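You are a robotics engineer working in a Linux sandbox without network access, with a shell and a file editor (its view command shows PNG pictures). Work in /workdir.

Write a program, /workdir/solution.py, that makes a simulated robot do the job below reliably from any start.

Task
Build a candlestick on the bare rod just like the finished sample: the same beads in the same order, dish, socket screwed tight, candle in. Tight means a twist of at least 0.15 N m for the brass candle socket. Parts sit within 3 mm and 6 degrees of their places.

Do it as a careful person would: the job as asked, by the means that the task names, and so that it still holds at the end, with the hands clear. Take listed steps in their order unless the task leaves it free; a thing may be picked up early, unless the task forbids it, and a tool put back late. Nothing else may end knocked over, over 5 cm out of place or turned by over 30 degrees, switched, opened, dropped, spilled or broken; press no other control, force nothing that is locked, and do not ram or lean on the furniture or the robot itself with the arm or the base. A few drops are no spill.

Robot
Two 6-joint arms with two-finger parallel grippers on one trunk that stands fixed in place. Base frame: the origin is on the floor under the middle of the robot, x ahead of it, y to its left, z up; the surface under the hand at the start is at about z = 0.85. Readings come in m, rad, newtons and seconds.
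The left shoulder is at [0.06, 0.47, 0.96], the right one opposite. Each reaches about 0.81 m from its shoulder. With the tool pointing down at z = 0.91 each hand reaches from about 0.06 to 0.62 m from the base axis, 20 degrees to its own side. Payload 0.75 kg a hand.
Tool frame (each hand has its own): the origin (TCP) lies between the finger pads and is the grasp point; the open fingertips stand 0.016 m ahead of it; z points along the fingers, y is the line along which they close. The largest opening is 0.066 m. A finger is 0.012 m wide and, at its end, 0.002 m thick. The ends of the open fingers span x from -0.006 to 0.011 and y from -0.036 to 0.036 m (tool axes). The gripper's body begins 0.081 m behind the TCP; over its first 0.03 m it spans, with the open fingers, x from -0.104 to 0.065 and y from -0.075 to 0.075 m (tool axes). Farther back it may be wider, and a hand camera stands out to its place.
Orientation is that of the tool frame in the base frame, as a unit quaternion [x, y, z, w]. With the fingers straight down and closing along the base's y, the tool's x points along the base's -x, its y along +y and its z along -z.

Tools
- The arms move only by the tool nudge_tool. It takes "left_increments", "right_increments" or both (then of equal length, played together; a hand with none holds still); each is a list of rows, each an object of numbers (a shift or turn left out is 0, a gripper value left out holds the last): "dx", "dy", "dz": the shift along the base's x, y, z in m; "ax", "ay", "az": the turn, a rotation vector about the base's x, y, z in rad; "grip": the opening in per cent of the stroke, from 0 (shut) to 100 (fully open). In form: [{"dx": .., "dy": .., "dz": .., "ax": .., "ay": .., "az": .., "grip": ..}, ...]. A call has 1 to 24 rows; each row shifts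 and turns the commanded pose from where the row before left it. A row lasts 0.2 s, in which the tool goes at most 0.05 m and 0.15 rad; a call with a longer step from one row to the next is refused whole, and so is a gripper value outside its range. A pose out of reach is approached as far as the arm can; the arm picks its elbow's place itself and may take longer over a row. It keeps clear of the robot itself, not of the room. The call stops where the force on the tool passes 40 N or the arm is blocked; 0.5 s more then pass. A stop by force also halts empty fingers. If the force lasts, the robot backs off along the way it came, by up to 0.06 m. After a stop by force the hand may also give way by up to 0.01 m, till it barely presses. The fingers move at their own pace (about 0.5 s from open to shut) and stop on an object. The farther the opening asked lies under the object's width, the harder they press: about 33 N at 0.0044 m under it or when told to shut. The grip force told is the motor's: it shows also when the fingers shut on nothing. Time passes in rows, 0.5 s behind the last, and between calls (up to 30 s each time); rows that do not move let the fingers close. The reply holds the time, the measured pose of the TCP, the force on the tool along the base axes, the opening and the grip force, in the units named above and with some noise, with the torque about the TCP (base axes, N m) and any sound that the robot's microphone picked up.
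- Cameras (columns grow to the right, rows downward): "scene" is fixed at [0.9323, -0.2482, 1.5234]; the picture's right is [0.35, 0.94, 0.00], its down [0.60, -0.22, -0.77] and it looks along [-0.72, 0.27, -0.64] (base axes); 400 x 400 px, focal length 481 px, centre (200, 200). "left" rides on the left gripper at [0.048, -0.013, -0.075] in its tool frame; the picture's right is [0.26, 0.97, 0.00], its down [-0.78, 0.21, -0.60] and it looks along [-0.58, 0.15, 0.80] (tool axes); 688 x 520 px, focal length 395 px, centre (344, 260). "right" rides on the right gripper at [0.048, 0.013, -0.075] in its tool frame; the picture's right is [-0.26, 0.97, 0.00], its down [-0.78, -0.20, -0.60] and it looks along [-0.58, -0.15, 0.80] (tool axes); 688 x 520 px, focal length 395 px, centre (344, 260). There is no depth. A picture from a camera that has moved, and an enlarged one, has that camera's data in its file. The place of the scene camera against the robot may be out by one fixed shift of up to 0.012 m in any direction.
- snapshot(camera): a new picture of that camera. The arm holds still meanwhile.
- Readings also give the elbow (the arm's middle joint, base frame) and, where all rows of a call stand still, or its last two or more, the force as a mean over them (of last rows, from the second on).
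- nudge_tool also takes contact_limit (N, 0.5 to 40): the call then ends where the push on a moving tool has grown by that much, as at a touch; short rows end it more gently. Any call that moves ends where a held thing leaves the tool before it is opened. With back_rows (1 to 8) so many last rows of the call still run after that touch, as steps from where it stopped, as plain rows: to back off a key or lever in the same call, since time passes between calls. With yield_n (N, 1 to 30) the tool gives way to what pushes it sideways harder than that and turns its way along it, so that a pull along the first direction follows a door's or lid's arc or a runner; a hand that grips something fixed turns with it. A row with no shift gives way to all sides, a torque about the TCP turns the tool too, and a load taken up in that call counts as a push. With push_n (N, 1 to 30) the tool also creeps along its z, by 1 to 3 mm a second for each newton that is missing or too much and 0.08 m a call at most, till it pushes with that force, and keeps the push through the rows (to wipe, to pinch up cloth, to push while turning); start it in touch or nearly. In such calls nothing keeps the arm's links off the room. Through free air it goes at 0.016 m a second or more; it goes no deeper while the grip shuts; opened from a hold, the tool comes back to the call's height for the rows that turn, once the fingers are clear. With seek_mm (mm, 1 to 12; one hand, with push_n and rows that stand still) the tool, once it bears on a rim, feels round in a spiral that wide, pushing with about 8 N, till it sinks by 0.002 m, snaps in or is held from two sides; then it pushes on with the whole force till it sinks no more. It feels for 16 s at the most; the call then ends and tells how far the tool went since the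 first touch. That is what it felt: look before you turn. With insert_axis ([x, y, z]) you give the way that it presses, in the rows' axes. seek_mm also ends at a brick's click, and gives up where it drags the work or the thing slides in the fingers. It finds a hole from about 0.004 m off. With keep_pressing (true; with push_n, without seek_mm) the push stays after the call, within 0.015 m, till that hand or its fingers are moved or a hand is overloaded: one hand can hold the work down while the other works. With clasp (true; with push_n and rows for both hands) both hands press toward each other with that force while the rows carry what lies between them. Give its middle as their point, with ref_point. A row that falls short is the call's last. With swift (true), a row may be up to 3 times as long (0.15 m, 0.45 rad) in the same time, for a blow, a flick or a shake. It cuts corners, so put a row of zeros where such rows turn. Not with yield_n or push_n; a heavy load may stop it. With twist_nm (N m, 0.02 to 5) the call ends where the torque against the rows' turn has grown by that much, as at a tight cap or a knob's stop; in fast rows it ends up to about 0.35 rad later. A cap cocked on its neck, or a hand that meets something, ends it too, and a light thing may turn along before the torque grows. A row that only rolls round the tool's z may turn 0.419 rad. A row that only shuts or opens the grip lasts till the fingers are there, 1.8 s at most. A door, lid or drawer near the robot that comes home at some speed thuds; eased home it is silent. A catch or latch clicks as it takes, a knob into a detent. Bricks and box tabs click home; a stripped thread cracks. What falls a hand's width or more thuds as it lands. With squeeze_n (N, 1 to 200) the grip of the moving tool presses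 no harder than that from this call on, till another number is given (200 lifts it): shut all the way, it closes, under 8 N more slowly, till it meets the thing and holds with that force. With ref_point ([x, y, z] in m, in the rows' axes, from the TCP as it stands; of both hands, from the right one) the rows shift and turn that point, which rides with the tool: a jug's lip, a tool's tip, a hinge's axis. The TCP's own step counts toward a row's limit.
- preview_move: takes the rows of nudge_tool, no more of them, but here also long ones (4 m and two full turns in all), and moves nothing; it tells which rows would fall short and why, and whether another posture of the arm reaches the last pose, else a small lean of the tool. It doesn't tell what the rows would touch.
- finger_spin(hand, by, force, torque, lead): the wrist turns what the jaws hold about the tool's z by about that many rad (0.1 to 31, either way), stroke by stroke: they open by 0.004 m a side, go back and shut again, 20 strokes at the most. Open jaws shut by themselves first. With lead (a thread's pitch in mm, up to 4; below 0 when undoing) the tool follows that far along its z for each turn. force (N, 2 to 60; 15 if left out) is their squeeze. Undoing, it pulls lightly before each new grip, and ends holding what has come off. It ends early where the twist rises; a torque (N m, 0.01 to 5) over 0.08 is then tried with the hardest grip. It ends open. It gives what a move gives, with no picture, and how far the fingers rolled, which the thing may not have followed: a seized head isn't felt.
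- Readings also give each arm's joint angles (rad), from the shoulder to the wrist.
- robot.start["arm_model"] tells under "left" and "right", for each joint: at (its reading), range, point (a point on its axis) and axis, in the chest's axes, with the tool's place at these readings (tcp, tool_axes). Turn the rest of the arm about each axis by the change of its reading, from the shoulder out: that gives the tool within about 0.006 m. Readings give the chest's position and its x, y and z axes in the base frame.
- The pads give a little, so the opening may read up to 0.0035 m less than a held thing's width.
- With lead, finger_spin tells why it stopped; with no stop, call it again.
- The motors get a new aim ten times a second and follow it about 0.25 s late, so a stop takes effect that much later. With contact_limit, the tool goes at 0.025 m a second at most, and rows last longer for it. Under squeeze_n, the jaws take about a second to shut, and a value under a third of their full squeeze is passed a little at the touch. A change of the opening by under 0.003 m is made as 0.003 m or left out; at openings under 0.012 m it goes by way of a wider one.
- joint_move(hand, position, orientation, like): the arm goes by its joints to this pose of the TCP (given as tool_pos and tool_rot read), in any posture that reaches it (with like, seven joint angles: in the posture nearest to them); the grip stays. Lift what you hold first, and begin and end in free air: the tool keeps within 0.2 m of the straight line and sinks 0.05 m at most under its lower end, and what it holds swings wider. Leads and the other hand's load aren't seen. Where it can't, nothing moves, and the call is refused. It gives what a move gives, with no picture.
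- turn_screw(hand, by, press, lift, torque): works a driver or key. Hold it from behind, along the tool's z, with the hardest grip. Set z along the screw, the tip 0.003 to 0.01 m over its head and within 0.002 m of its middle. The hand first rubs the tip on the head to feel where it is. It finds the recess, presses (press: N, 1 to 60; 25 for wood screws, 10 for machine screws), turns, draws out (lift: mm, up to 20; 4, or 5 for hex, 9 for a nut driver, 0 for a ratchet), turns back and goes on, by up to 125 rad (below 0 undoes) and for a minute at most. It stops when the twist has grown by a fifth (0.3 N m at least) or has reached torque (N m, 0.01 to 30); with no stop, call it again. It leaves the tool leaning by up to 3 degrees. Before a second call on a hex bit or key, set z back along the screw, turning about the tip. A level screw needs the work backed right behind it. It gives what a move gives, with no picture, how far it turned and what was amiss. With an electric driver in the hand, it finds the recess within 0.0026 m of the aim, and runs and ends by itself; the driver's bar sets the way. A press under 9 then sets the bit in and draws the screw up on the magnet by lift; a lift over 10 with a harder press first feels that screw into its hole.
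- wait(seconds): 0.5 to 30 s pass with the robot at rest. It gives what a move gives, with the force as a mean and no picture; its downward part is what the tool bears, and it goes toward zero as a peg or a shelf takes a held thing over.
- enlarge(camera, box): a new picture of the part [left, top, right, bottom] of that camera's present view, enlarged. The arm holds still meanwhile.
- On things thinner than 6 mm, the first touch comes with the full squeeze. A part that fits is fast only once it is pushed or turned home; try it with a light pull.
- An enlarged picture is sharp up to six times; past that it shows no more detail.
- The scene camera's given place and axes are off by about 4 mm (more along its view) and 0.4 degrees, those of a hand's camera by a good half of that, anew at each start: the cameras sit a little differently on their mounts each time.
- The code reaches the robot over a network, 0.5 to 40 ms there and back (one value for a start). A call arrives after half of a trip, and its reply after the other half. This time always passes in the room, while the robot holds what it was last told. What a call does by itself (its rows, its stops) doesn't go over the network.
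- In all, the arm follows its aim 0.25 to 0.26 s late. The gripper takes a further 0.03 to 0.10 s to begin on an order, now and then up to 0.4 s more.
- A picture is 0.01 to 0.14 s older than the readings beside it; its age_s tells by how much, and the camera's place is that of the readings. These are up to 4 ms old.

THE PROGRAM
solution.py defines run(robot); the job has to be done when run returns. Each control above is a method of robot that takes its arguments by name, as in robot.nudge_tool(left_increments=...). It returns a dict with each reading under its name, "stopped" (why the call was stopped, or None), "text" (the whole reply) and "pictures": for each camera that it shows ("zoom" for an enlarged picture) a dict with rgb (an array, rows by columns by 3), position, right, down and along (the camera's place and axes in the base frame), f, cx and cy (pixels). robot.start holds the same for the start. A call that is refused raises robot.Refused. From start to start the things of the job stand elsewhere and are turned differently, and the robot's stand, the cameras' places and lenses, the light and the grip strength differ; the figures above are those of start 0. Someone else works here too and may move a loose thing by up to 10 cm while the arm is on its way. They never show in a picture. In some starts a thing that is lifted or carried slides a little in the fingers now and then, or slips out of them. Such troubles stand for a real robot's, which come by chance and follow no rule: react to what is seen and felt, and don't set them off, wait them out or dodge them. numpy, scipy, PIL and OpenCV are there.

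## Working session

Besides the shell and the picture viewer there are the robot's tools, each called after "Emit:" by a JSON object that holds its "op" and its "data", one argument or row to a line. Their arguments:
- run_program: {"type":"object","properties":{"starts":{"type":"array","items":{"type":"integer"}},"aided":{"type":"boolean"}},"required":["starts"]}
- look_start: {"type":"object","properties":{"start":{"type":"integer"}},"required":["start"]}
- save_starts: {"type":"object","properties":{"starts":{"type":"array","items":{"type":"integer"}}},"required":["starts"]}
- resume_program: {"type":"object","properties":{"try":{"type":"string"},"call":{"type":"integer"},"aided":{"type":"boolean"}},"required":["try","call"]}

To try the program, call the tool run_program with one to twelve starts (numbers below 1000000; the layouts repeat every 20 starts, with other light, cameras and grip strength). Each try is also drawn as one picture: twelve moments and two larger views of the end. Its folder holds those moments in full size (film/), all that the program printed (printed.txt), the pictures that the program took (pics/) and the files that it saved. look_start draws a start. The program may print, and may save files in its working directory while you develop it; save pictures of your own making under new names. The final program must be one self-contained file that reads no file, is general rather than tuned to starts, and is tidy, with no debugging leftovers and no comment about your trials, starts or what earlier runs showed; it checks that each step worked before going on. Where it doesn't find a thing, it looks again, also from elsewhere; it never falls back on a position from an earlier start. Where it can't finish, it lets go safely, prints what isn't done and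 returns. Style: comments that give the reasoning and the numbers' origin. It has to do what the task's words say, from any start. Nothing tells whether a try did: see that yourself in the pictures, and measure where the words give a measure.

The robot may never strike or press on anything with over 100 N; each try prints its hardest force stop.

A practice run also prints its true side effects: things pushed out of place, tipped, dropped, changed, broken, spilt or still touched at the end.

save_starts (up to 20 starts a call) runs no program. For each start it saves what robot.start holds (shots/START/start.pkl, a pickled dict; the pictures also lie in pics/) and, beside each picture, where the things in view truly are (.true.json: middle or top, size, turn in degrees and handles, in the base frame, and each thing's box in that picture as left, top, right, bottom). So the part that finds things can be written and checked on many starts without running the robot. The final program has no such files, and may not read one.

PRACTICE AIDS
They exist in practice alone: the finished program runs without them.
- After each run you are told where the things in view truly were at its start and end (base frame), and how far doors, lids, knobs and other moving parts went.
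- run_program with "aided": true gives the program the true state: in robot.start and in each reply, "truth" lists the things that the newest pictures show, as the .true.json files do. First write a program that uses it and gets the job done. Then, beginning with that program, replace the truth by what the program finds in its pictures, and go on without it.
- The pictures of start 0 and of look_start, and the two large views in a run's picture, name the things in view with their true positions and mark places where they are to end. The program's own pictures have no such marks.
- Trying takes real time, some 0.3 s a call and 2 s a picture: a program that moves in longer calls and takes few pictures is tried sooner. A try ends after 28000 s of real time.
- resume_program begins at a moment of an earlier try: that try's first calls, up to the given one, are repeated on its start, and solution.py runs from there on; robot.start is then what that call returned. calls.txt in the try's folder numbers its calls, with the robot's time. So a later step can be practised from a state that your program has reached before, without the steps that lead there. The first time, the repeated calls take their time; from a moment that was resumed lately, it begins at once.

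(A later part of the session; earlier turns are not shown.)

```bash
cd /workdir; ls runs | tail -20; wc -l src/*.py; cat dev/e17.py; for d in runs/025_start*; do echo == $d; grep -E '^(full|idle|T |P |EXP|   again|  run|  end)' $d/log.txt | cut -c1-260 | head -70; done
```

```text
022_start6
022_start7
023_start1
023_start12
023_start14
023_start15
023_start16
023_start18
023_start4
023_start9
024_start1
024_start18
024_start3
024_start4
024_start6
024_start9
025_start18
025_start4
025_start6
025_start9
   134 src/p1_parts.py
   283 src/p2_vision.py
   376 src/p3_arm.py
   147 src/p4_plan.py
   452 src/p5_room.py
   762 src/p6_job.py
    13 src/p7_run.py
  2167 total
def _screw(self):
    room, shape = self.room, SHAPES["socket"]
    arm = self.screwing_posture(self.arms)[0]
    self.steady(self.other(arm)); st=room.steadier
    _, tilt, (first, last) = self.screwing_posture([arm])
    log("screw", arm.name, "tilt %.2f" % tilt, "%.1f %.1f" % (first, last))
    centre, retreat = room.seat("socket"), {"away": 0.04} if tilt > 0.4 else {"back": 0.04}
    self.go(arm, moved(at_socket(centre, arm.heading(centre), tilt), **retreat))
    arm.grip(jaw_width(shape))
    centre = self.see_socket(arm, centre)
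    self.reach_to(arm, at_socket(centre, arm.heading(centre), tilt), 0.002)
    gauge = Gauge()
    self.go_round(arm, centre, tilt, first)
    self.turn_socket(arm, centre, first - last, gauge, 0)
    C=[centre]
    def take(swing,squeeze,up=0,away=0):
        self.go_round(arm, C[0], tilt, swing)
        c=C[0]=self.see_socket(arm, C[0])
        arm.settle(*place_and_axes(moved(at_socket(c, arm.heading(c) + swing, tilt),up=up,away=away)), near=0.001, height=0.0015)
        arm.grip(0, squeeze_n=squeeze); arm.rest()
        return c
    def rel():
        T=self.robot.truth; return (T['socket']['yaw']-T['foot']['yaw'])%360
    def gf(): return self.robot.log[-1][arm.name+'_grasp_force']
    take(first,200); W=22 if gf()>26 else 200; log('full grip',gf()); arm.grip(jaw_width(shape))
    for i in range(30):
        c=take(first,W); plan=self.stroke(arm,c,first-last); at=0; gauge.readings=[]; o=[]
        while at<len(plan)-1 and not gauge.bears():
            to=min(at+3,len(plan)-1); arm.follow(plan[at+1:to+1]-plan[at],.003); at=to; gauge.readings.append((at,arm.twist)); o.append((arm.twist*100,arm.force[2]))
        log('  run',np.array(o).T.round().astype(int).tolist()); self.st('  end',arm,c,tilt)
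        arm.grip(jaw_width(shape))
        if gauge.bears() and room.socket_level<SOCKET_HOME+.0012: break
        gauge.idle+=gauge.readings
    log('idle',np.mean([r for _,r in gauge.idle]),np.std([r for _,r in gauge.idle]))
    def steps(name,squeeze,n,size,swing=first-.2,rows=1,**k):
        c=take(swing,squeeze,**k); R=about(2,-size*np.arange(n*rows+1)/rows); plan=np.unwrap(arm.read_joints(c+R@(arm.p-c),R@arm.R),axis=0); o=[]; r0=rel(); g=gf(); w=arm.width
        for i in range(n):
            arm.follow(plan[i*rows+1:(i+1)*rows+1]-plan[i*rows],.001); t=arm.twist; o.append((t*100,arm.force[2],(r0-rel()+180)%360-180,(arm.width-w)*1e4))
        arm.rest(2); log('T',name,'grip %.0f from %d'%(g,r0),np.array(o).T.round().astype(int).tolist(),'after rest %.2f'%arm.twist); self.st('      ',arm,c,tilt)
        arm.grip(jaw_width(shape))
    def probe(nm,squeeze,per=.1):
        c=take(first-.2,squeeze); R=about(2,-per*np.arange(int(.6/per)+1)); plan=np.unwrap(arm.read_joints(c+R@(arm.p-c),R@arm.R),axis=0); r0=rel(); y0=arm.pose()[3]
        old=arm.send; arm.send=lambda rows,**k: old(rows,twist_nm=nm)
        try: arm.follow(plan[1:]-plan[0],.001); res='no stop'
        except Setback as e: res=str(e)
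        arm.send=old
        log('P',nm,'per',per,'from %d to %d'%(r0,rel()),'turned %.2f'%(y0-arm.pose()[3]),'T %.2f'%arm.twist,res,self.robot.log[-1][st.name+'_ft_force'])
        arm.grip(jaw_width(shape))
        if self.robot.log[-1][st.name+'_ft_force'][2]<10:
            st.note(self.robot.log[-1]); st.push=0; st.command=st.read; st.press(FOOT_PRESS); log('   again',st.force)
    try:
        for i in range(3): steps('plain',W,4,.15)
        for nm in(.15,.17,.19,.21,.24): probe(nm,W)
        steps('deep',W,4,.15,up=-.004); steps('shallow',W,4,.15,up=.007); steps('slow',W,4,.1,rows=8); steps('tiny',W,12,.02); steps('mid',W,4,.15,swing=0)
        steps('plain',W,4,.15)
        steps('full tiny',200,14,.012)
        steps('undo tiny',200,10,-.012,swing=0)
        for nm in(.17,.21,.25,.3): probe(nm,200)
    except Setback as e: log('EXP SETBACK',e)
    arm.straight(*place_and_axes(moved(arm.pose(), **retreat)), step=0.01)
    self.back_off(st); room.socket_level = SOCKET_HOME
Job.screw=_screw
== runs/025_start18
  end [-0.1 -1.5  0.7] Fz -4 T 0.06 w 47.6 [0.395, -0.02, 1.039] -90.0 0 121.0
full grip 21.0
  run [[7, 7, 5, 6, 9, 8, 12], [4, 4, 3, 0, 1, -1, -1]]
  end [ 0.5  0.4 -1.8] Fz -1 T 0.12 w 26.9 [0.395, -0.02, 1.038] -90.0 0 5.0
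  run [[10, 9, 5, 5, 10, 9, 9], [5, 5, 6, 0, -1, -1, -1]]
  end [-0.4  0.2 -0.8] Fz -1 T 0.09 w 26.5 [0.395, -0.02, 1.038] -90.0 0 252.0
  run [[8, 9, 5, 7, 8, 7, 6], [5, 5, 5, 0, -2, 0, 0]]
  end [ 0.6 -0.4 -0. ] Fz -0 T 0.06 w 26.5 [0.395, -0.02, 1.038] -90.0 0 137.0
  run [[13, 6, 4, 5, 8, 9, 13], [5, 4, 4, 0, 0, -1, -2]]
  end [-0.4 -0.4 -0.9] Fz -2 T 0.13 w 26.9 [0.395, -0.02, 1.037] -90.0 0 22.0
  run [[6, 6, 5, 5, 7, 10, 11], [5, 4, 5, 0, 0, 0, 0]]
  end [0.2 0.  0.9] Fz 0 T 0.11 w 26.9 [0.395, -0.02, 1.037] -90.0 0 268.0
  run [[7, 7, 5, 6, 6, 10, 6], [4, 5, 4, 0, 0, -1, 0]]
  end [ 0.1 -0.1 -1.1] Fz -0 T 0.06 w 26.5 [0.395, -0.02, 1.037] -90.0 0 154.0
  run [[7, 4, 5, 9, 11, 10, 12], [5, 3, 1, -1, -2, -2, -4]]
  end [ 0.8  0.1 -0.3] Fz -4 T 0.12 w 26.5 [0.395, -0.02, 1.036] -90.0 0 38.0
  run [[11, 5, 2, 3, 11, 9, 9], [5, 3, 5, 0, -1, 0, 0]]
  end [ 0.3 -0.4 -1.6] Fz 0 T 0.09 w 26.5 [0.395, -0.02, 1.036] -90.0 0 284.0
  run [[7, 6, 8, 6, 7, 6, 10], [3, 4, 4, 1, 0, 0, 0]]
  end [-0.1  0.  -1.4] Fz -0 T 0.10 w 26.9 [0.395, -0.02, 1.036] -90.0 0 170.0
  run [[7, 4, 2, 7, 6, 9, 10], [5, 5, 4, -1, 1, -1, -2]]
  end [-0.1  0.4 -1. ] Fz -2 T 0.10 w 26.9 [0.395, -0.02, 1.035] -90.0 0 55.0
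  run [[6, 9, 4, 5, 7, 9, 10], [5, 2, 3, 0, -1, 0, 0]]
  end [ 0.6 -0.   0.3] Fz -0 T 0.10 w 26.5 [0.395, -0.02, 1.035] -90.0 0 301.0
  run [[9, 7, 5, 6, 8, 6, 9], [4, 5, 4, 1, 0, 0, -1]]
  end [ 0.5 -0.3 -0.2] Fz -1 T 0.09 w 26.5 [0.395, -0.02, 1.035] -90.0 0 187.0
  run [[10, 3, 2, 4, 8, 9, 16], [5, 4, 2, 0, -1, -1, -2]]
  end [ 0.5  0.2 -0.5] Fz -2 T 0.16 w 26.5 [0.395, -0.02, 1.034] -90.0 0 73.0
  run [[11, 7, 9, 2, 11, 8, 8], [5, 5, 3, 0, 0, -1, -2]]
  end [0.9 0.  0.5] Fz -2 T 0.08 w 26.5 [0.395, -0.021, 1.034] -90.0 0 317.0
  run [[10, 3, 6, 4, 6, 6, 8], [4, -1, 4, 0, 0, -1, -1]]
  end [ 0.3 -0.1 -0.2] Fz -1 T 0.08 w 26.5 [0.395, -0.021, 1.034] -90.0 0 202.0
  run [[8, 10, 6, 4, 8, 9, 8], [4, 4, 4, -1, 0, 0, 0]]
  end [ 0.6 -0.1 -1. ] Fz -0 T 0.08 w 26.5 [0.395, -0.021, 1.033] -90.0 0 89.0
  run [[8, 6, 4, 6, 7, 10, 9], [4, 4, 5, 0, 1, -1, 0]]
  end [ 0.8 -0.2  0.2] Fz 0 T 0.09 w 26.5 [0.395, -0.021, 1.033] -90.0 0 335.0
  run [[12, 9, 5, 3, 6, 11, 15], [4, 2, 3, 0, 0, 0, -1]]
  end [-1.1 -0.2  1.1] Fz -1 T 0.15 w 26.5 [0.395, -0.021, 1.033] -91.0 0 221.0
  run [[14, 16], [5, 4]]
  end [ 0.1  1.  -0.7] Fz 4 T 0.16 w 26.9 [0.395, -0.021, 1.033] -91.0 0 190.0
idle 0.07263157894736842 0.026891448086960514
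T plain grip 21 from 190 [[21, 19, 22, 14], [4, 5, 5, 4], [7, 11, 13, 20], [0, 0, 0, 0]] after rest 0.07
T plain grip 21 from 170 [[13, 20, 20, 10], [4, 4, 5, 3], [0, 0, 1, 2], [0, 4, -3, -7]] after rest -0.02
T plain grip 21 from 167 [[22, 23, 15, 2], [5, 3, 5, 2], [0, 0, 1, 0], [-4, -4, -14, -24]] after rest 0.03
P 0.15 per 0.1 from 167 to 166 turned 0.30 T -0.14 stopped in row 4 (right hand): the torque grew by the amount asked; the commanded pose is now the measured one [-3.8, 3.9, 4.8]
   again [ 1.1 -3.  16.9]
P 0.17 per 0.1 from 166 to 166 turned 0.49 T 0.19 no stop [1.7, -2.7, 17.8]
P 0.19 per 0.1 from 166 to 166 turned 0.49 T 0.09 no stop [0.1, -2.5, 16.9]
P 0.21 per 0.1 from 166 to 165 turned 0.50 T 0.05 no stop [-2.5, -0.5, 12.2]
P 0.24 per 0.1 from 165 to 164 turned 0.49 T 0.09 no stop [-2.9, -0.6, 8.8]
   again [ 3.2 -4.8 25.7]
T deep grip 21 from 164 [[10, 19, 9, 3], [4, 4, 4, 3], [-1, 0, 0, 0], [0, 0, -10, -34]] after rest 0.01
T shallow grip 21 from 164 [[23, 24, 16, 7], [5, 5, 5, 5], [0, 1, 1, 1], [-7, -7, -14, -24]] after rest 0.04
T slow grip 21 from 163 [[23, 24, 10, 18], [4, 4, 1, 4], [0, 0, 0, 1], [4, 0, -3, -3]] after rest 0.12
T tiny grip 21 from 162 [[21, 23, 20, 19, 19, 20, 19, 21, 19, 23, 25, 20], [3, 3, 4, 3, 3, 3, 3, 4, 2, 2, 3, 4], [0, 0, 0, 0, 0, 0, 1, 1, 1, 1, 1, 2], [0, 0, 0, 0, 0, 4, 4, 4, 0, 0, 4, 4]] after rest 0.14
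T mid grip 20 from 160 [[15, 19, 10, 12], [-1, 1, -1, 0], [-1, 0, 0, -1], [0, 0, -4, -4]] after rest 0.10
T plain grip 20 from 160 [[12, 24, 15, 12], [4, 3, 4, 4], [0, 0, 0, 1], [0, 4, 4, 4]] after rest 0.08
T full tiny grip 21 from 159 [[19, 23, 25, 20, 24, 17, 21, 11, 23, 15, 13, 15, 18, 10], [2, 3, 3, 4, 2, 3, 2, 4, 3, 3, 2, 1, 2, -1], [0, 0, -1, 0, 0, 0, 0, 1, 0, 0, 1, 1, 0, 1], [0, 0, 0, 0, 0, 0, 0, 0, 0, 4, 4, 4, 0, 0]] after rest 0.02
T undo tiny grip 21 from 158 [[-11, -18, -13, -14, -15, -13, -12, -14, -3, -8], [-1, 3, 3, 2, 3, 3, 1, 0, 0, -1], [0, 0, -1, -1, -1, 0, -1, -1, -2, -1], [0, 0, 0, 0, 0, 0, 0, 0, 0, 0]] after rest 0.02
P 0.17 per 0.1 from 159 to 159 turned 0.50 T 0.13 no stop [2.9, -5.3, 24.6]
P 0.21 per 0.1 from 159 to 158 turned 0.51 T 0.02 no stop [2.7, -5.6, 24.1]
P 0.25 per 0.1 from 159 to 158 turned 0.49 T 0.21 no stop [4.0, -5.5, 24.7]
P 0.3 per 0.1 from 158 to 158 turned 0.48 T 0.20 no stop [2.7, -5.6, 24.7]
== runs/025_start4
  end [ 0.4 -1.5  3. ] Fz -4 T 0.00 w 47.9 [0.319, -0.031, 1.039] -97.0 0 157.0
full grip 21.6
  run [[4, 7, 4, 2, 4, 4, 2, 3, 3, 3], [0, 14, -4, -5, 0, -5, 7, 4, 8, 9]]
  end [-0.8 -1.3 -1.2] Fz 9 T 0.03 w 26.9 [0.318, -0.032, 1.038] -98.0 0 358.0
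  run [[2, 3, -2, 3, 3, 3, 1, 4, 4, 4], [-6, -7, -10, -5, 0, 3, -9, 2, -2, -5]]
  end [-0.4  0.1  0. ] Fz -5 T 0.04 w 26.9 [0.318, -0.032, 1.038] -98.0 0 198.0
  run [[1, 3, -2, 2, 4, 5, 3, 5, 5, 3], [-1, -2, -1, -2, 3, -1, 0, 1, -5, -5]]
  end [-0.5  0.7  0.9] Fz -5 T 0.03 w 26.9 [0.319, -0.032, 1.037] -99.0 0 39.0
  run [[3, 5, 3, 4, 3, 6, 4, 1, 3, 0], [0, -2, -3, 0, 0, -1, 11, 1, -14, -15]]
  end [ 1.5  0.3 -1.1] Fz -15 T 0.00 w 26.9 [0.319, -0.031, 1.037] -98.0 0 238.0
  run [[2, 2, 2, 3, 0, 2, 4, 2, 0, 3], [-2, 1, -2, 1, 3, -1, 8, -2, 0, 0]]
  end [-0.4  1.6  0.1] Fz 0 T 0.03 w 26.9 [0.32, -0.031, 1.036] -98.0 0 79.0
  run [[4, 4, 4, 5, 3, 3, 3, -2, 4, 6], [-6, -10, -16, -16, -9, -13, -17, -2, -14, -3]]
  end [-1.7 -0.9  9.7] Fz -3 T 0.06 w 26.9 [0.319, -0.033, 1.036] -100.0 0 282.0
  run [[2, 8, 4, 9, 4, 4, 4, 3, 4, 4], [-4, -6, -11, 0, -2, 3, 0, 0, 5, 0]]
  end [ 0.3 -0.3  2.6] Fz -0 T 0.04 w 26.6 [0.319, -0.034, 1.036] -100.0 0 122.0
  run [[2, 7, 6, 7, 4, 3, 4, 7, 0, 7], [-11, -6, -13, -12, -2, 6, -9, -10, -8, -14]]
  end [-0.6  0.6  9.8] Fz -14 T 0.07 w 26.9 [0.319, -0.034, 1.035] -101.0 0 331.0
  run [[6, 8, -2, 7, 6, 5, 4, 5, 0, 6], [-1, 0, 0, 3, 0, 0, 0, 1, -1, 11]]
  end [0.6 1.  2. ] Fz 11 T 0.06 w 26.9 [0.319, -0.033, 1.035] -100.0 0 170.0
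  run [[2, 6, -1, 3, 0, -1, 3, 5, 6, 3], [0, 0, 4, 5, 3, 7, 0, 2, -1, 4]]
  end [-0.5  1.   2.2] Fz 4 T 0.03 w 26.9 [0.319, -0.033, 1.034] -101.0 0 12.0
  run [[6, 6, 3, 1, 0, 9, 10, 4, 3, 3], [0, 0, 0, -4, 0, 0, -1, 3, 3, -6]]
  end [-1.1  0.9 -0.5] Fz -6 T 0.03 w 26.9 [0.319, -0.034, 1.034] -101.0 0 212.0
  run [[5, 3, 3, 1, 5, 3, 0, 4, 7, 3], [-1, -2, 2, 0, 0, 3, 4, 11, 10, 11]]
  end [-0.1  1.1  0. ] Fz 11 T 0.03 w 26.9 [0.319, -0.034, 1.033] -101.0 0 52.0
  run [[5, 4, 3, 8, 4, 3, 5, 4, 9, 10], [0, 10, 6, 0, 0, 1, -1, -1, 13, 0]]
  end [0.2 0.6 0.3] Fz 0 T 0.10 w 26.9 [0.319, -0.034, 1.033] -101.0 0 253.0
  run [[10, 17], [-12, -4]]
  end [-0.8 -2.6  1.8] Fz -4 T 0.17 w 26.6 [0.318, -0.036, 1.033] -104.0 0 227.0
idle 0.035 0.024275207811380612
T plain grip 21 from 226 [[20, 20, 16, 12], [0, 6, 0, 4], [7, 15, 18, 18], [0, 0, 0, 0]] after rest 0.07
T plain grip 21 from 208 [[20, 20, 21, 18], [0, 5, 0, 0], [0, 1, 1, 1], [0, 0, 0, 0]] after rest 0.11
T plain grip 20 from 207 [[20, 20, 26, 32], [0, -1, 4, 0], [1, 0, 5, 11], [0, 0, 0, 0]] after rest 0.19
P 0.15 per 0.1 from 196 to 196 turned 0.03 T -0.13 stopped in row 2 (right hand): the torque grew by the amount asked; the commanded pose is now the measured one [-1.6, 1.4, 2.6]
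   again [ 1.5 -4.6 15.7]
P 0.17 per 0.1 from 196 to 195 turned 0.05 T -0.10 stopped in row 3 (right hand): the torque grew by the amount asked; the commanded pose is now the measured one [-1.3, -0.2, 1.5]
   again [-0.3 -0.3 12. ]
P 0.19 per 0.1 from 195 to 195 turned 0.48 T 0.15 no stop [-2.2, 0.4, 14.4]
P 0.21 per 0.1 from 195 to 195 turned 0.48 T 0.18 no stop [-2.7, 1.5, 13.7]
P 0.24 per 0.1 from 195 to 195 turned 0.48 T 0.15 no stop [-1.6, -0.7, 7.4]
   again [ 2.1 -8.1 27.6]
T deep grip 21 from 195 [[22, 22, 11, 1], [-1, 4, -2, -7], [0, 0, 0, 1], [3, 3, 3, 3]] after rest 0.03
T shallow grip 21 from 194 [[4, 8, 15, 18], [-9, 1, 0, 1], [-1, 0, -1, -1], [0, 0, 0, 0]] after rest 0.09
T slow grip 21 from 194 [[3, 3, -2, 0], [-6, 1, -2, -3], [0, 0, 0, -1], [0, 0, 0, 0]] after rest -0.04
T tiny grip 21 from 195 [[20, 20, 13, 13, 17, 19, 17, 16, 23, 25, 19, 23], [4, 4, 7, 8, 9, 8, 8, 0, 4, 4, 3, 4], [0, 1, 1, 1, 1, 1, 1, 2, 2, 2, 2, 2], [0, 0, 0, 3, 3, 3, 3, 3, 3, 3, 3, 3]] after rest 0.11
T mid grip 21 from 192 [[10, 19, 24, 19], [0, 0, 1, -1], [0, -1, 0, 0], [0, 0, 0, 0]] after rest 0.09
T plain grip 21 from 192 [[8, 18, 19, 16], [0, 0, 0, -1], [0, 0, 0, 0], [3, 0, 3, 3]] after rest 0.06
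T full tiny grip 21 from 191 [[0, 5, 17, -1, 2, 3, 3, 1, 2, 2, 5, 0, 0, 1], [-2, 1, 4, -2, 0, -3, 0, -3, 0, 0, -6, -3, -3, -1], [-1, 0, 0, 0, -1, -1, 0, 0, -1, 0, 0, -1, 0, 0], [0, 0, 0, 0, 0, 0, 0, 0, 0, 0, 0, 0, 0, 0]] after rest 0.01
T undo tiny grip 21 from 191 [[-6, -8, -2, -9, 0, -5, -11, -10, -3, -7], [2, 4, 1, 0, -1, 4, 3, 3, 0, -5], [-1, 0, -1, -1, 0, 0, 0, -1, -1, 0], [0, 0, 0, 0, 0, 0, 0, 0, 0, 0]] after rest -0.02
P 0.17 per 0.1 from 192 to 192 turned 0.49 T 0.17 no stop [3.5, -7.3, 24.9]
P 0.21 per 0.1 from 192 to 191 turned 0.50 T 0.08 no stop [3.3, -7.1, 24.9]
P 0.25 per 0.1 from 191 to 191 turned 0.49 T 0.19 no stop [2.6, -8.8, 24.5]
P 0.3 per 0.1 from 191 to 191 turned 0.50 T -0.02 no stop [1.2, -7.7, 24.8]
== runs/025_start6
  end [ 0.7 -0.3  1.1] Fz -5 T 0.08 w 47.2 [0.446, 0.079, 1.038] -91.0 0 57.0
full grip 32.5
  run [[7, 6, 10, -1, 8, 10, 4, 10, 10], [4, 3, 2, 1, -1, 1, 0, 1, -1]]
  end [-0.9 -1.3  0.6] Fz -1 T 0.10 w 26.2 [0.445, 0.079, 1.038] -91.0 0 269.0
  run [[11, 7, 10, 1, 2, 7, 8, 10, 15], [4, 3, 4, 4, 0, 0, -1, 0, 1]]
  end [-0.2  0.3 -0.4] Fz 1 T 0.15 w 26.6 [0.445, 0.08, 1.038] -90.0 0 119.0
  run [[16, 7, 9, 6, 3, 6, 7, 13, 9], [3, 2, 2, 2, -1, 1, -1, 1, 0]]
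  end [-0.2 -0.2 -1.3] Fz 0 T 0.09 w 26.6 [0.445, 0.08, 1.037] -90.0 0 329.0
  run [[11, 10, 11, 6, 4, 6, 6, 7, 8], [5, 4, 4, 4, 0, -1, 0, 1, 0]]
  end [-0.2  0.8 -2.3] Fz 0 T 0.08 w 26.6 [0.445, 0.081, 1.037] -90.0 0 181.0
  run [[9, 9, 4, 6, 4, 5, 9, 8, 10], [4, 3, 4, 3, 0, 0, -1, 0, -1]]
  end [-0.7 -0.2 -0.1] Fz -1 T 0.10 w 26.6 [0.445, 0.081, 1.036] -90.0 0 33.0
  run [[12, 11, 8, 7, 1, 11, 9, 13, 11], [4, 4, 2, 2, 0, 0, 0, 1, 0]]
  end [ 0.3 -0.4  0.5] Fz -0 T 0.11 w 26.6 [0.445, 0.081, 1.036] -90.0 0 244.0
  run [[10, 8, 8, 6, 1, 6, 9, 9, 11], [2, 2, 3, 2, 0, 1, 0, 0, 1]]
  end [-1.5 -0.4  0. ] Fz 1 T 0.11 w 26.6 [0.444, 0.081, 1.036] -90.0 0 95.0
  run [[10, 11, 5, 2, 6, 3, 11, 8, 13], [4, 2, 3, 3, 1, 0, 0, 0, 0]]
  end [-0.2  0.5 -0.4] Fz -0 T 0.13 w 26.6 [0.445, 0.081, 1.035] -90.0 0 306.0
  run [[10, 10, 8, 3, 5, 10, 7, 9, 6], [4, 2, 3, 3, 0, 0, 0, 0, 1]]
  end [-0.5 -0.7 -1.3] Fz 1 T 0.06 w 26.6 [0.445, 0.081, 1.035] -90.0 0 158.0
  run [[9, 6, 9, 2, 6, 8, 2, 10, 9], [2, 2, 0, 1, 0, 0, 0, 0, -1]]
  end [-2.3 -1.  -1.4] Fz -1 T 0.09 w 26.6 [0.443, 0.082, 1.035] -90.0 1 6.0
  run [[12, 10, 9, 7, 2, 12, 8, 10, 11], [3, 2, 2, 3, 0, 0, 0, -1, -1]]
  end [-0.2 -0.4  0.3] Fz -1 T 0.11 w 26.6 [0.445, 0.081, 1.034] -90.0 0 217.0
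  run [[12, 3, 3, 2, 3, 5, 6, 7, 6], [4, 2, 2, 3, 0, 1, 0, 0, 0]]
  end [-0.9  0.2 -0.8] Fz 0 T 0.06 w 26.6 [0.445, 0.082, 1.034] -89.0 0 66.0
  run [[10, 8, 11, 6, 6, 7, 11, 6, 7], [2, 1, 2, 2, 0, -1, 0, 0, 0]]
  end [-0.4 -0.6 -2.5] Fz 0 T 0.07 w 26.6 [0.445, 0.082, 1.033] -89.0 0 278.0
  run [[13, 8, 10, -2, 11, 8, 12, 20], [4, 3, 2, 2, 0, 0, 0, -1]]
  end [ 0.1  0.9 -1.2] Fz -1 T 0.20 w 26.6 [0.445, 0.082, 1.033] -89.0 0 143.0
idle 0.0750793650793651 0.031916210533754964
T plain grip 19 from 143 [[26, 19, 14, 8], [4, 4, 1, 2], [4, 7, 9, 8], [0, -3, -10, -20]] after rest 0.04
T plain grip 19 from 134 [[26, 1, 15, 24], [3, 0, 3, 4], [0, 0, 0, 2], [-1, -12, -24, -27]] after rest 0.16
T plain grip 20 from 131 [[23, 26, 8, 13], [2, 2, 2, 2], [6, 6, 6, 6], [0, -2, -14, -27]] after rest 0.12
P 0.15 per 0.1 from 125 to 125 turned 0.50 T 0.19 no stop [-1.8, 0.2, 22.2]
P 0.17 per 0.1 from 125 to 124 turned 0.51 T 0.13 no stop [-1.0, -1.0, 22.3]
P 0.19 per 0.1 from 125 to 124 turned 0.50 T 0.11 no stop [-0.9, -0.8, 21.6]
P 0.21 per 0.1 from 124 to 125 turned 0.50 T 0.18 no stop [-0.1, -0.2, 22.0]
P 0.24 per 0.1 from 125 to 124 turned 0.50 T 0.10 no stop [-1.6, -1.5, 21.7]
T deep grip 20 from 125 [[21, 13, 11, 12], [3, 3, 2, 3], [1, 1, 1, 1], [-2, -10, -16, -24]] after rest 0.06
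T shallow grip 20 from 123 [[17, 20, 2, 12], [3, 3, 2, 4], [-1, 0, 0, -1], [-6, -15, -27, -39]] after rest 0.06
T slow grip 20 from 124 [[26, 19, 26, 15], [3, 3, 3, 3], [1, 1, 2, 2], [2, -3, -3, -9]] after rest 0.03
T tiny grip 19 from 122 [[24, 23, 25, 23, 25, 21, 28, 20, 10, 21, 20, 26], [4, 4, 3, 4, 3, 3, 4, 3, 4, 3, 3, 4], [0, 0, 1, 1, 1, 1, 1, 1, 1, 2, 2, 2], [0, 0, 0, 0, 0, 0, 0, 0, -1, -3, -4, -4]] after rest 0.16
T mid grip 19 from 120 [[27, 21, 9, 13], [0, 1, 0, -1], [3, 3, 4, 3], [1, -4, -14, -26]] after rest 0.11
T plain grip 20 from 117 [[26, 23, 17, 11], [2, 2, 2, 2], [1, 1, 1, 1], [1, -2, -9, -20]] after rest 0.10
T full tiny grip 33 from 116 [[19, 29, 29, 29, 31, 28, 30, 32, 33, 34, 32, 33, 31, 32], [2, 4, 5, 4, 4, 3, 3, 4, 5, 5, 4, 6, 5, 3], [0, 0, 0, 0, 0, 1, 1, 1, 1, 1, 2, 2, 3, 3], [0, 1, 2, 2, 2, 2, 2, 2, 2, 1, 1, 1, 1, 1]] after rest 0.13
T undo tiny grip 33 from 113 [[-23, -20, -15, -13, -23, -23, -16, -18, -12, -7], [1, 0, 0, 0, 0, 0, -1, 0, 0, 1], [0, -1, -1, -1, -2, -2, -2, -3, -3, -3], [0, 0, 0, 0, 0, 0, 0, 0, 0, 0]] after rest -0.03
P 0.17 per 0.1 from 116 to 112 turned 0.05 T -0.27 stopped in row 3 (left hand): the torque grew by the amount asked; the commanded pose is now the measured one [-1.3, -2.0, 1.3]
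   again [ 3.1  7.6 15.6]
P 0.21 per 0.1 from 112 to 99 turned 0.40 T -0.05 stopped in row 5 (left hand): the torque grew by the amount asked; the commanded pose is now the measured one [-0.6, -4.3, 0.8]
   again [ 4.   7.4 14. ]
P 0.25 per 0.1 from 99 to 99 turned 0.49 T 0.29 no stop [5.9, 5.7, 12.4]
P 0.3 per 0.1 from 99 to 98 turned 0.50 T 0.30 no stop [5.0, 5.3, 12.2]
== runs/025_start9
  end [-1.  -3.  -2.3] Fz 1 T 0.03 w 47.0 [0.302, 0.099, 1.039] 9.0 0 147.0
full grip 32.8
  run [[5, 1, 2, 3, 0, 8, 3, -1, 3, 3], [-1, 0, 0, -1, 4, 8, 12, 4, -2, -2]]
  end [-1.2 -1.2 -1. ] Fz -2 T 0.03 w 26.6 [0.302, 0.099, 1.038] 9.0 0 347.0
  run [[6, 6, 5, 5, 7, 5, 3, 7, 5, 5], [-1, 0, 0, 0, 0, 0, 0, 1, 0, 2]]
  end [-0.6 -1.5  0.3] Fz 2 T 0.05 w 26.9 [0.302, 0.099, 1.038] 9.0 0 189.0
  run [[6, 2, 8, 3, 6, 6, 5, 6, 6, 5], [0, 0, 0, 0, 0, 0, 1, 0, 0, 0]]
  end [ 0.2 -1.   1.9] Fz 0 T 0.05 w 26.9 [0.302, 0.099, 1.037] 9.0 0 29.0
  run [[9, 6, 2, 7, 3, 7, 1, 5, 5, 0], [0, 0, 0, 0, -2, 0, 0, 1, 0, 2]]
  end [-0.8 -2.  -1.1] Fz 2 T 0.00 w 26.9 [0.302, 0.1, 1.037] 9.0 0 229.0
  run [[9, 8, 7, 5, 7, 5, 8, 6, 6, 2], [0, 0, 0, 0, 1, 0, 0, 0, -1, 0]]
  end [-0.8 -2.5  2.1] Fz -0 T 0.02 w 27.2 [0.302, 0.1, 1.036] 10.0 0 70.0
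  run [[3, 4, 8, 2, 6, 6, 4, 6, 10, 8], [0, 0, 0, 0, 0, 0, 0, 0, 0, 0]]
  end [-0.3 -1.   0.4] Fz -0 T 0.08 w 26.9 [0.302, 0.1, 1.036] 10.0 0 270.0
  run [[4, 4, 8, 4, 2, 4, 5, 8, 4, 2], [-4, 0, 0, 1, 0, 0, 0, 0, 0, 0]]
  end [-0.  -0.8  2.5] Fz 0 T 0.02 w 26.9 [0.302, 0.101, 1.035] 10.0 0 112.0
  run [[10, 3, 7, 6, 7, 4, 5, 5, 4, 2], [-13, 0, -1, 0, 0, -1, 0, 0, 1, 0]]
  end [-0.4 -0.2  0.9] Fz -0 T 0.02 w 26.9 [0.302, 0.102, 1.035] 11.0 0 312.0
  run [[3, 6, 4, 5, 2, -1, 3, 7, 4, 1], [0, -2, -1, 0, -2, -5, -7, -6, -4, -3]]
  end [-0.2  3.7  1.7] Fz -3 T 0.01 w 26.9 [0.301, 0.106, 1.035] 16.0 0 151.0
  run [[10, 1, 2, 1, 5, 2, 3, 7, 4, 3], [-12, -10, -11, -10, -11, -10, -13, -10, -10, -9]]
  end [0.8 0.5 1. ] Fz -9 T 0.03 w 26.9 [0.303, 0.108, 1.034] 18.0 0 349.0
  run [[4, 7, 9, 1, 6, 5, 2, 2, 5, 5], [1, -1, -2, 0, 0, 0, 2, 2, 0, 0]]
  end [-1.  -0.5  0.3] Fz 0 T 0.05 w 26.6 [0.303, 0.11, 1.034] 20.0 0 187.0
  run [[4, 6, 8, 2, 3, 6, 2, 4, 6, 4], [4, 0, 0, -1, 0, 1, -1, 0, 0, -1]]
  end [-4.   1.5  1.3] Fz -1 T 0.04 w 26.9 [0.301, 0.113, 1.034] 23.0 1 27.0
  run [[5, 6, 5, 5, 2, 4, 8, 8, 14, 14], [2, 0, 0, 0, 0, -4, -6, -5, -4, -2]]
  end [-2.6  1.1  2.1] Fz -2 T 0.14 w 26.9 [0.301, 0.115, 1.033] 25.0 1 226.0
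idle 0.04484615384615385 0.02431316880858587
T plain grip 19 from 225 [[14, 17, 19, 14], [0, 0, 0, 1], [6, 6, 11, 16], [0, 0, 0, -3]] after rest 0.03
T plain grip 20 from 209 [[11, 19, 16, 14], [1, 1, 2, 3], [0, 2, 6, 6], [0, 0, 0, 0]] after rest 0.07
T plain grip 20 from 203 [[11, 18, 16, 13], [0, 3, -1, 0], [1, 1, 1, 1], [0, -3, 0, 0]] after rest 0.03
P 0.15 per 0.1 from 202 to 202 turned 0.48 T 0.16 no stop [-3.2, -0.9, 13.5]
P 0.17 per 0.1 from 202 to 201 turned 0.49 T 0.19 no stop [-2.8, -1.5, 13.3]
P 0.19 per 0.1 from 201 to 201 turned 0.49 T 0.17 no stop [-2.7, -1.8, 13.1]
P 0.21 per 0.1 from 201 to 201 turned 0.49 T 0.04 no stop [-2.9, -0.9, 15.0]
P 0.24 per 0.1 from 201 to 201 turned 0.48 T 0.16 no stop [-2.9, -2.4, 13.2]
T deep grip 19 from 201 [[15, 11, 14, 18], [0, 0, 0, 3], [0, 1, 1, 1], [0, -3, 0, 0]] after rest 0.09
T shallow grip 20 from 200 [[7, 11, 15, 16], [13, 3, 4, 2], [0, 0, 0, 1], [3, 0, -3, 0]] after rest 0.12
T slow grip 19 from 199 [[16, 15, 14, 10], [0, 0, 1, 6], [1, 1, 1, 1], [0, 0, 0, 0]] after rest 0.01
T tiny grip 19 from 198 [[1, -2, 2, -1, 2, 8, 8, 4, 9, 9, 7, 8], [0, 0, 0, 0, -1, 1, 1, 0, 0, 0, 0, 0], [0, 0, 0, 1, 1, 1, 0, 1, 0, 1, 0, 1], [0, 0, 0, 0, 0, 0, 0, 3, 3, 3, 3, 3]] after rest 0.02
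T mid grip 20 from 198 [[16, 16, 14, 13], [4, 3, -1, 2], [1, 1, 1, 1], [3, 3, 3, 3]] after rest 0.08
T plain grip 19 from 196 [[5, 0, -1, 1], [-7, -11, -9, -10], [0, 0, -1, 0], [0, 0, 0, 0]] after rest 0.01
T full tiny grip 33 from 197 [[3, 6, 6, 5, 5, 13, 8, 11, 9, 13, 10, 5, 16, 12], [3, 0, 0, 0, 0, 0, 0, 0, 0, 0, 0, 3, 0, 0], [1, 0, 0, 1, 1, 1, 0, 0, 1, 1, 0, 1, 1, 0], [0, 0, 0, 0, 0, 0, 0, 0, 0, 0, 0, 0, 0, 0]] after rest 0.05
T undo tiny grip 32 from 196 [[-18, -17, -17, -18, -19, -19, -23, -19, -18, -21], [4, 1, 1, 0, 0, 5, 4, 5, 5, 5], [-1, 0, -1, -1, -1, -1, -2, -2, -3, -3], [0, 0, 0, 0, 0, 0, 0, 0, 0, 0]] after rest -0.09
P 0.17 per 0.1 from 200 to 199 turned 0.39 T -0.21 stopped in row 5 (left hand): the torque grew by the amount asked; the commanded pose is now the measured one [0.0, 2.1, 2.0]
   again [ 4.6  8.6 15. ]
P 0.21 per 0.1 from 199 to 199 turned 0.49 T 0.14 no stop [4.4, 9.8, 14.4]
P 0.25 per 0.1 from 199 to 199 turned 0.49 T 0.18 no stop [4.9, 9.1, 15.1]
P 0.3 per 0.1 from 199 to 199 turned 0.49 T 0.20 no stop [5.2, 8.9, 14.7]
```

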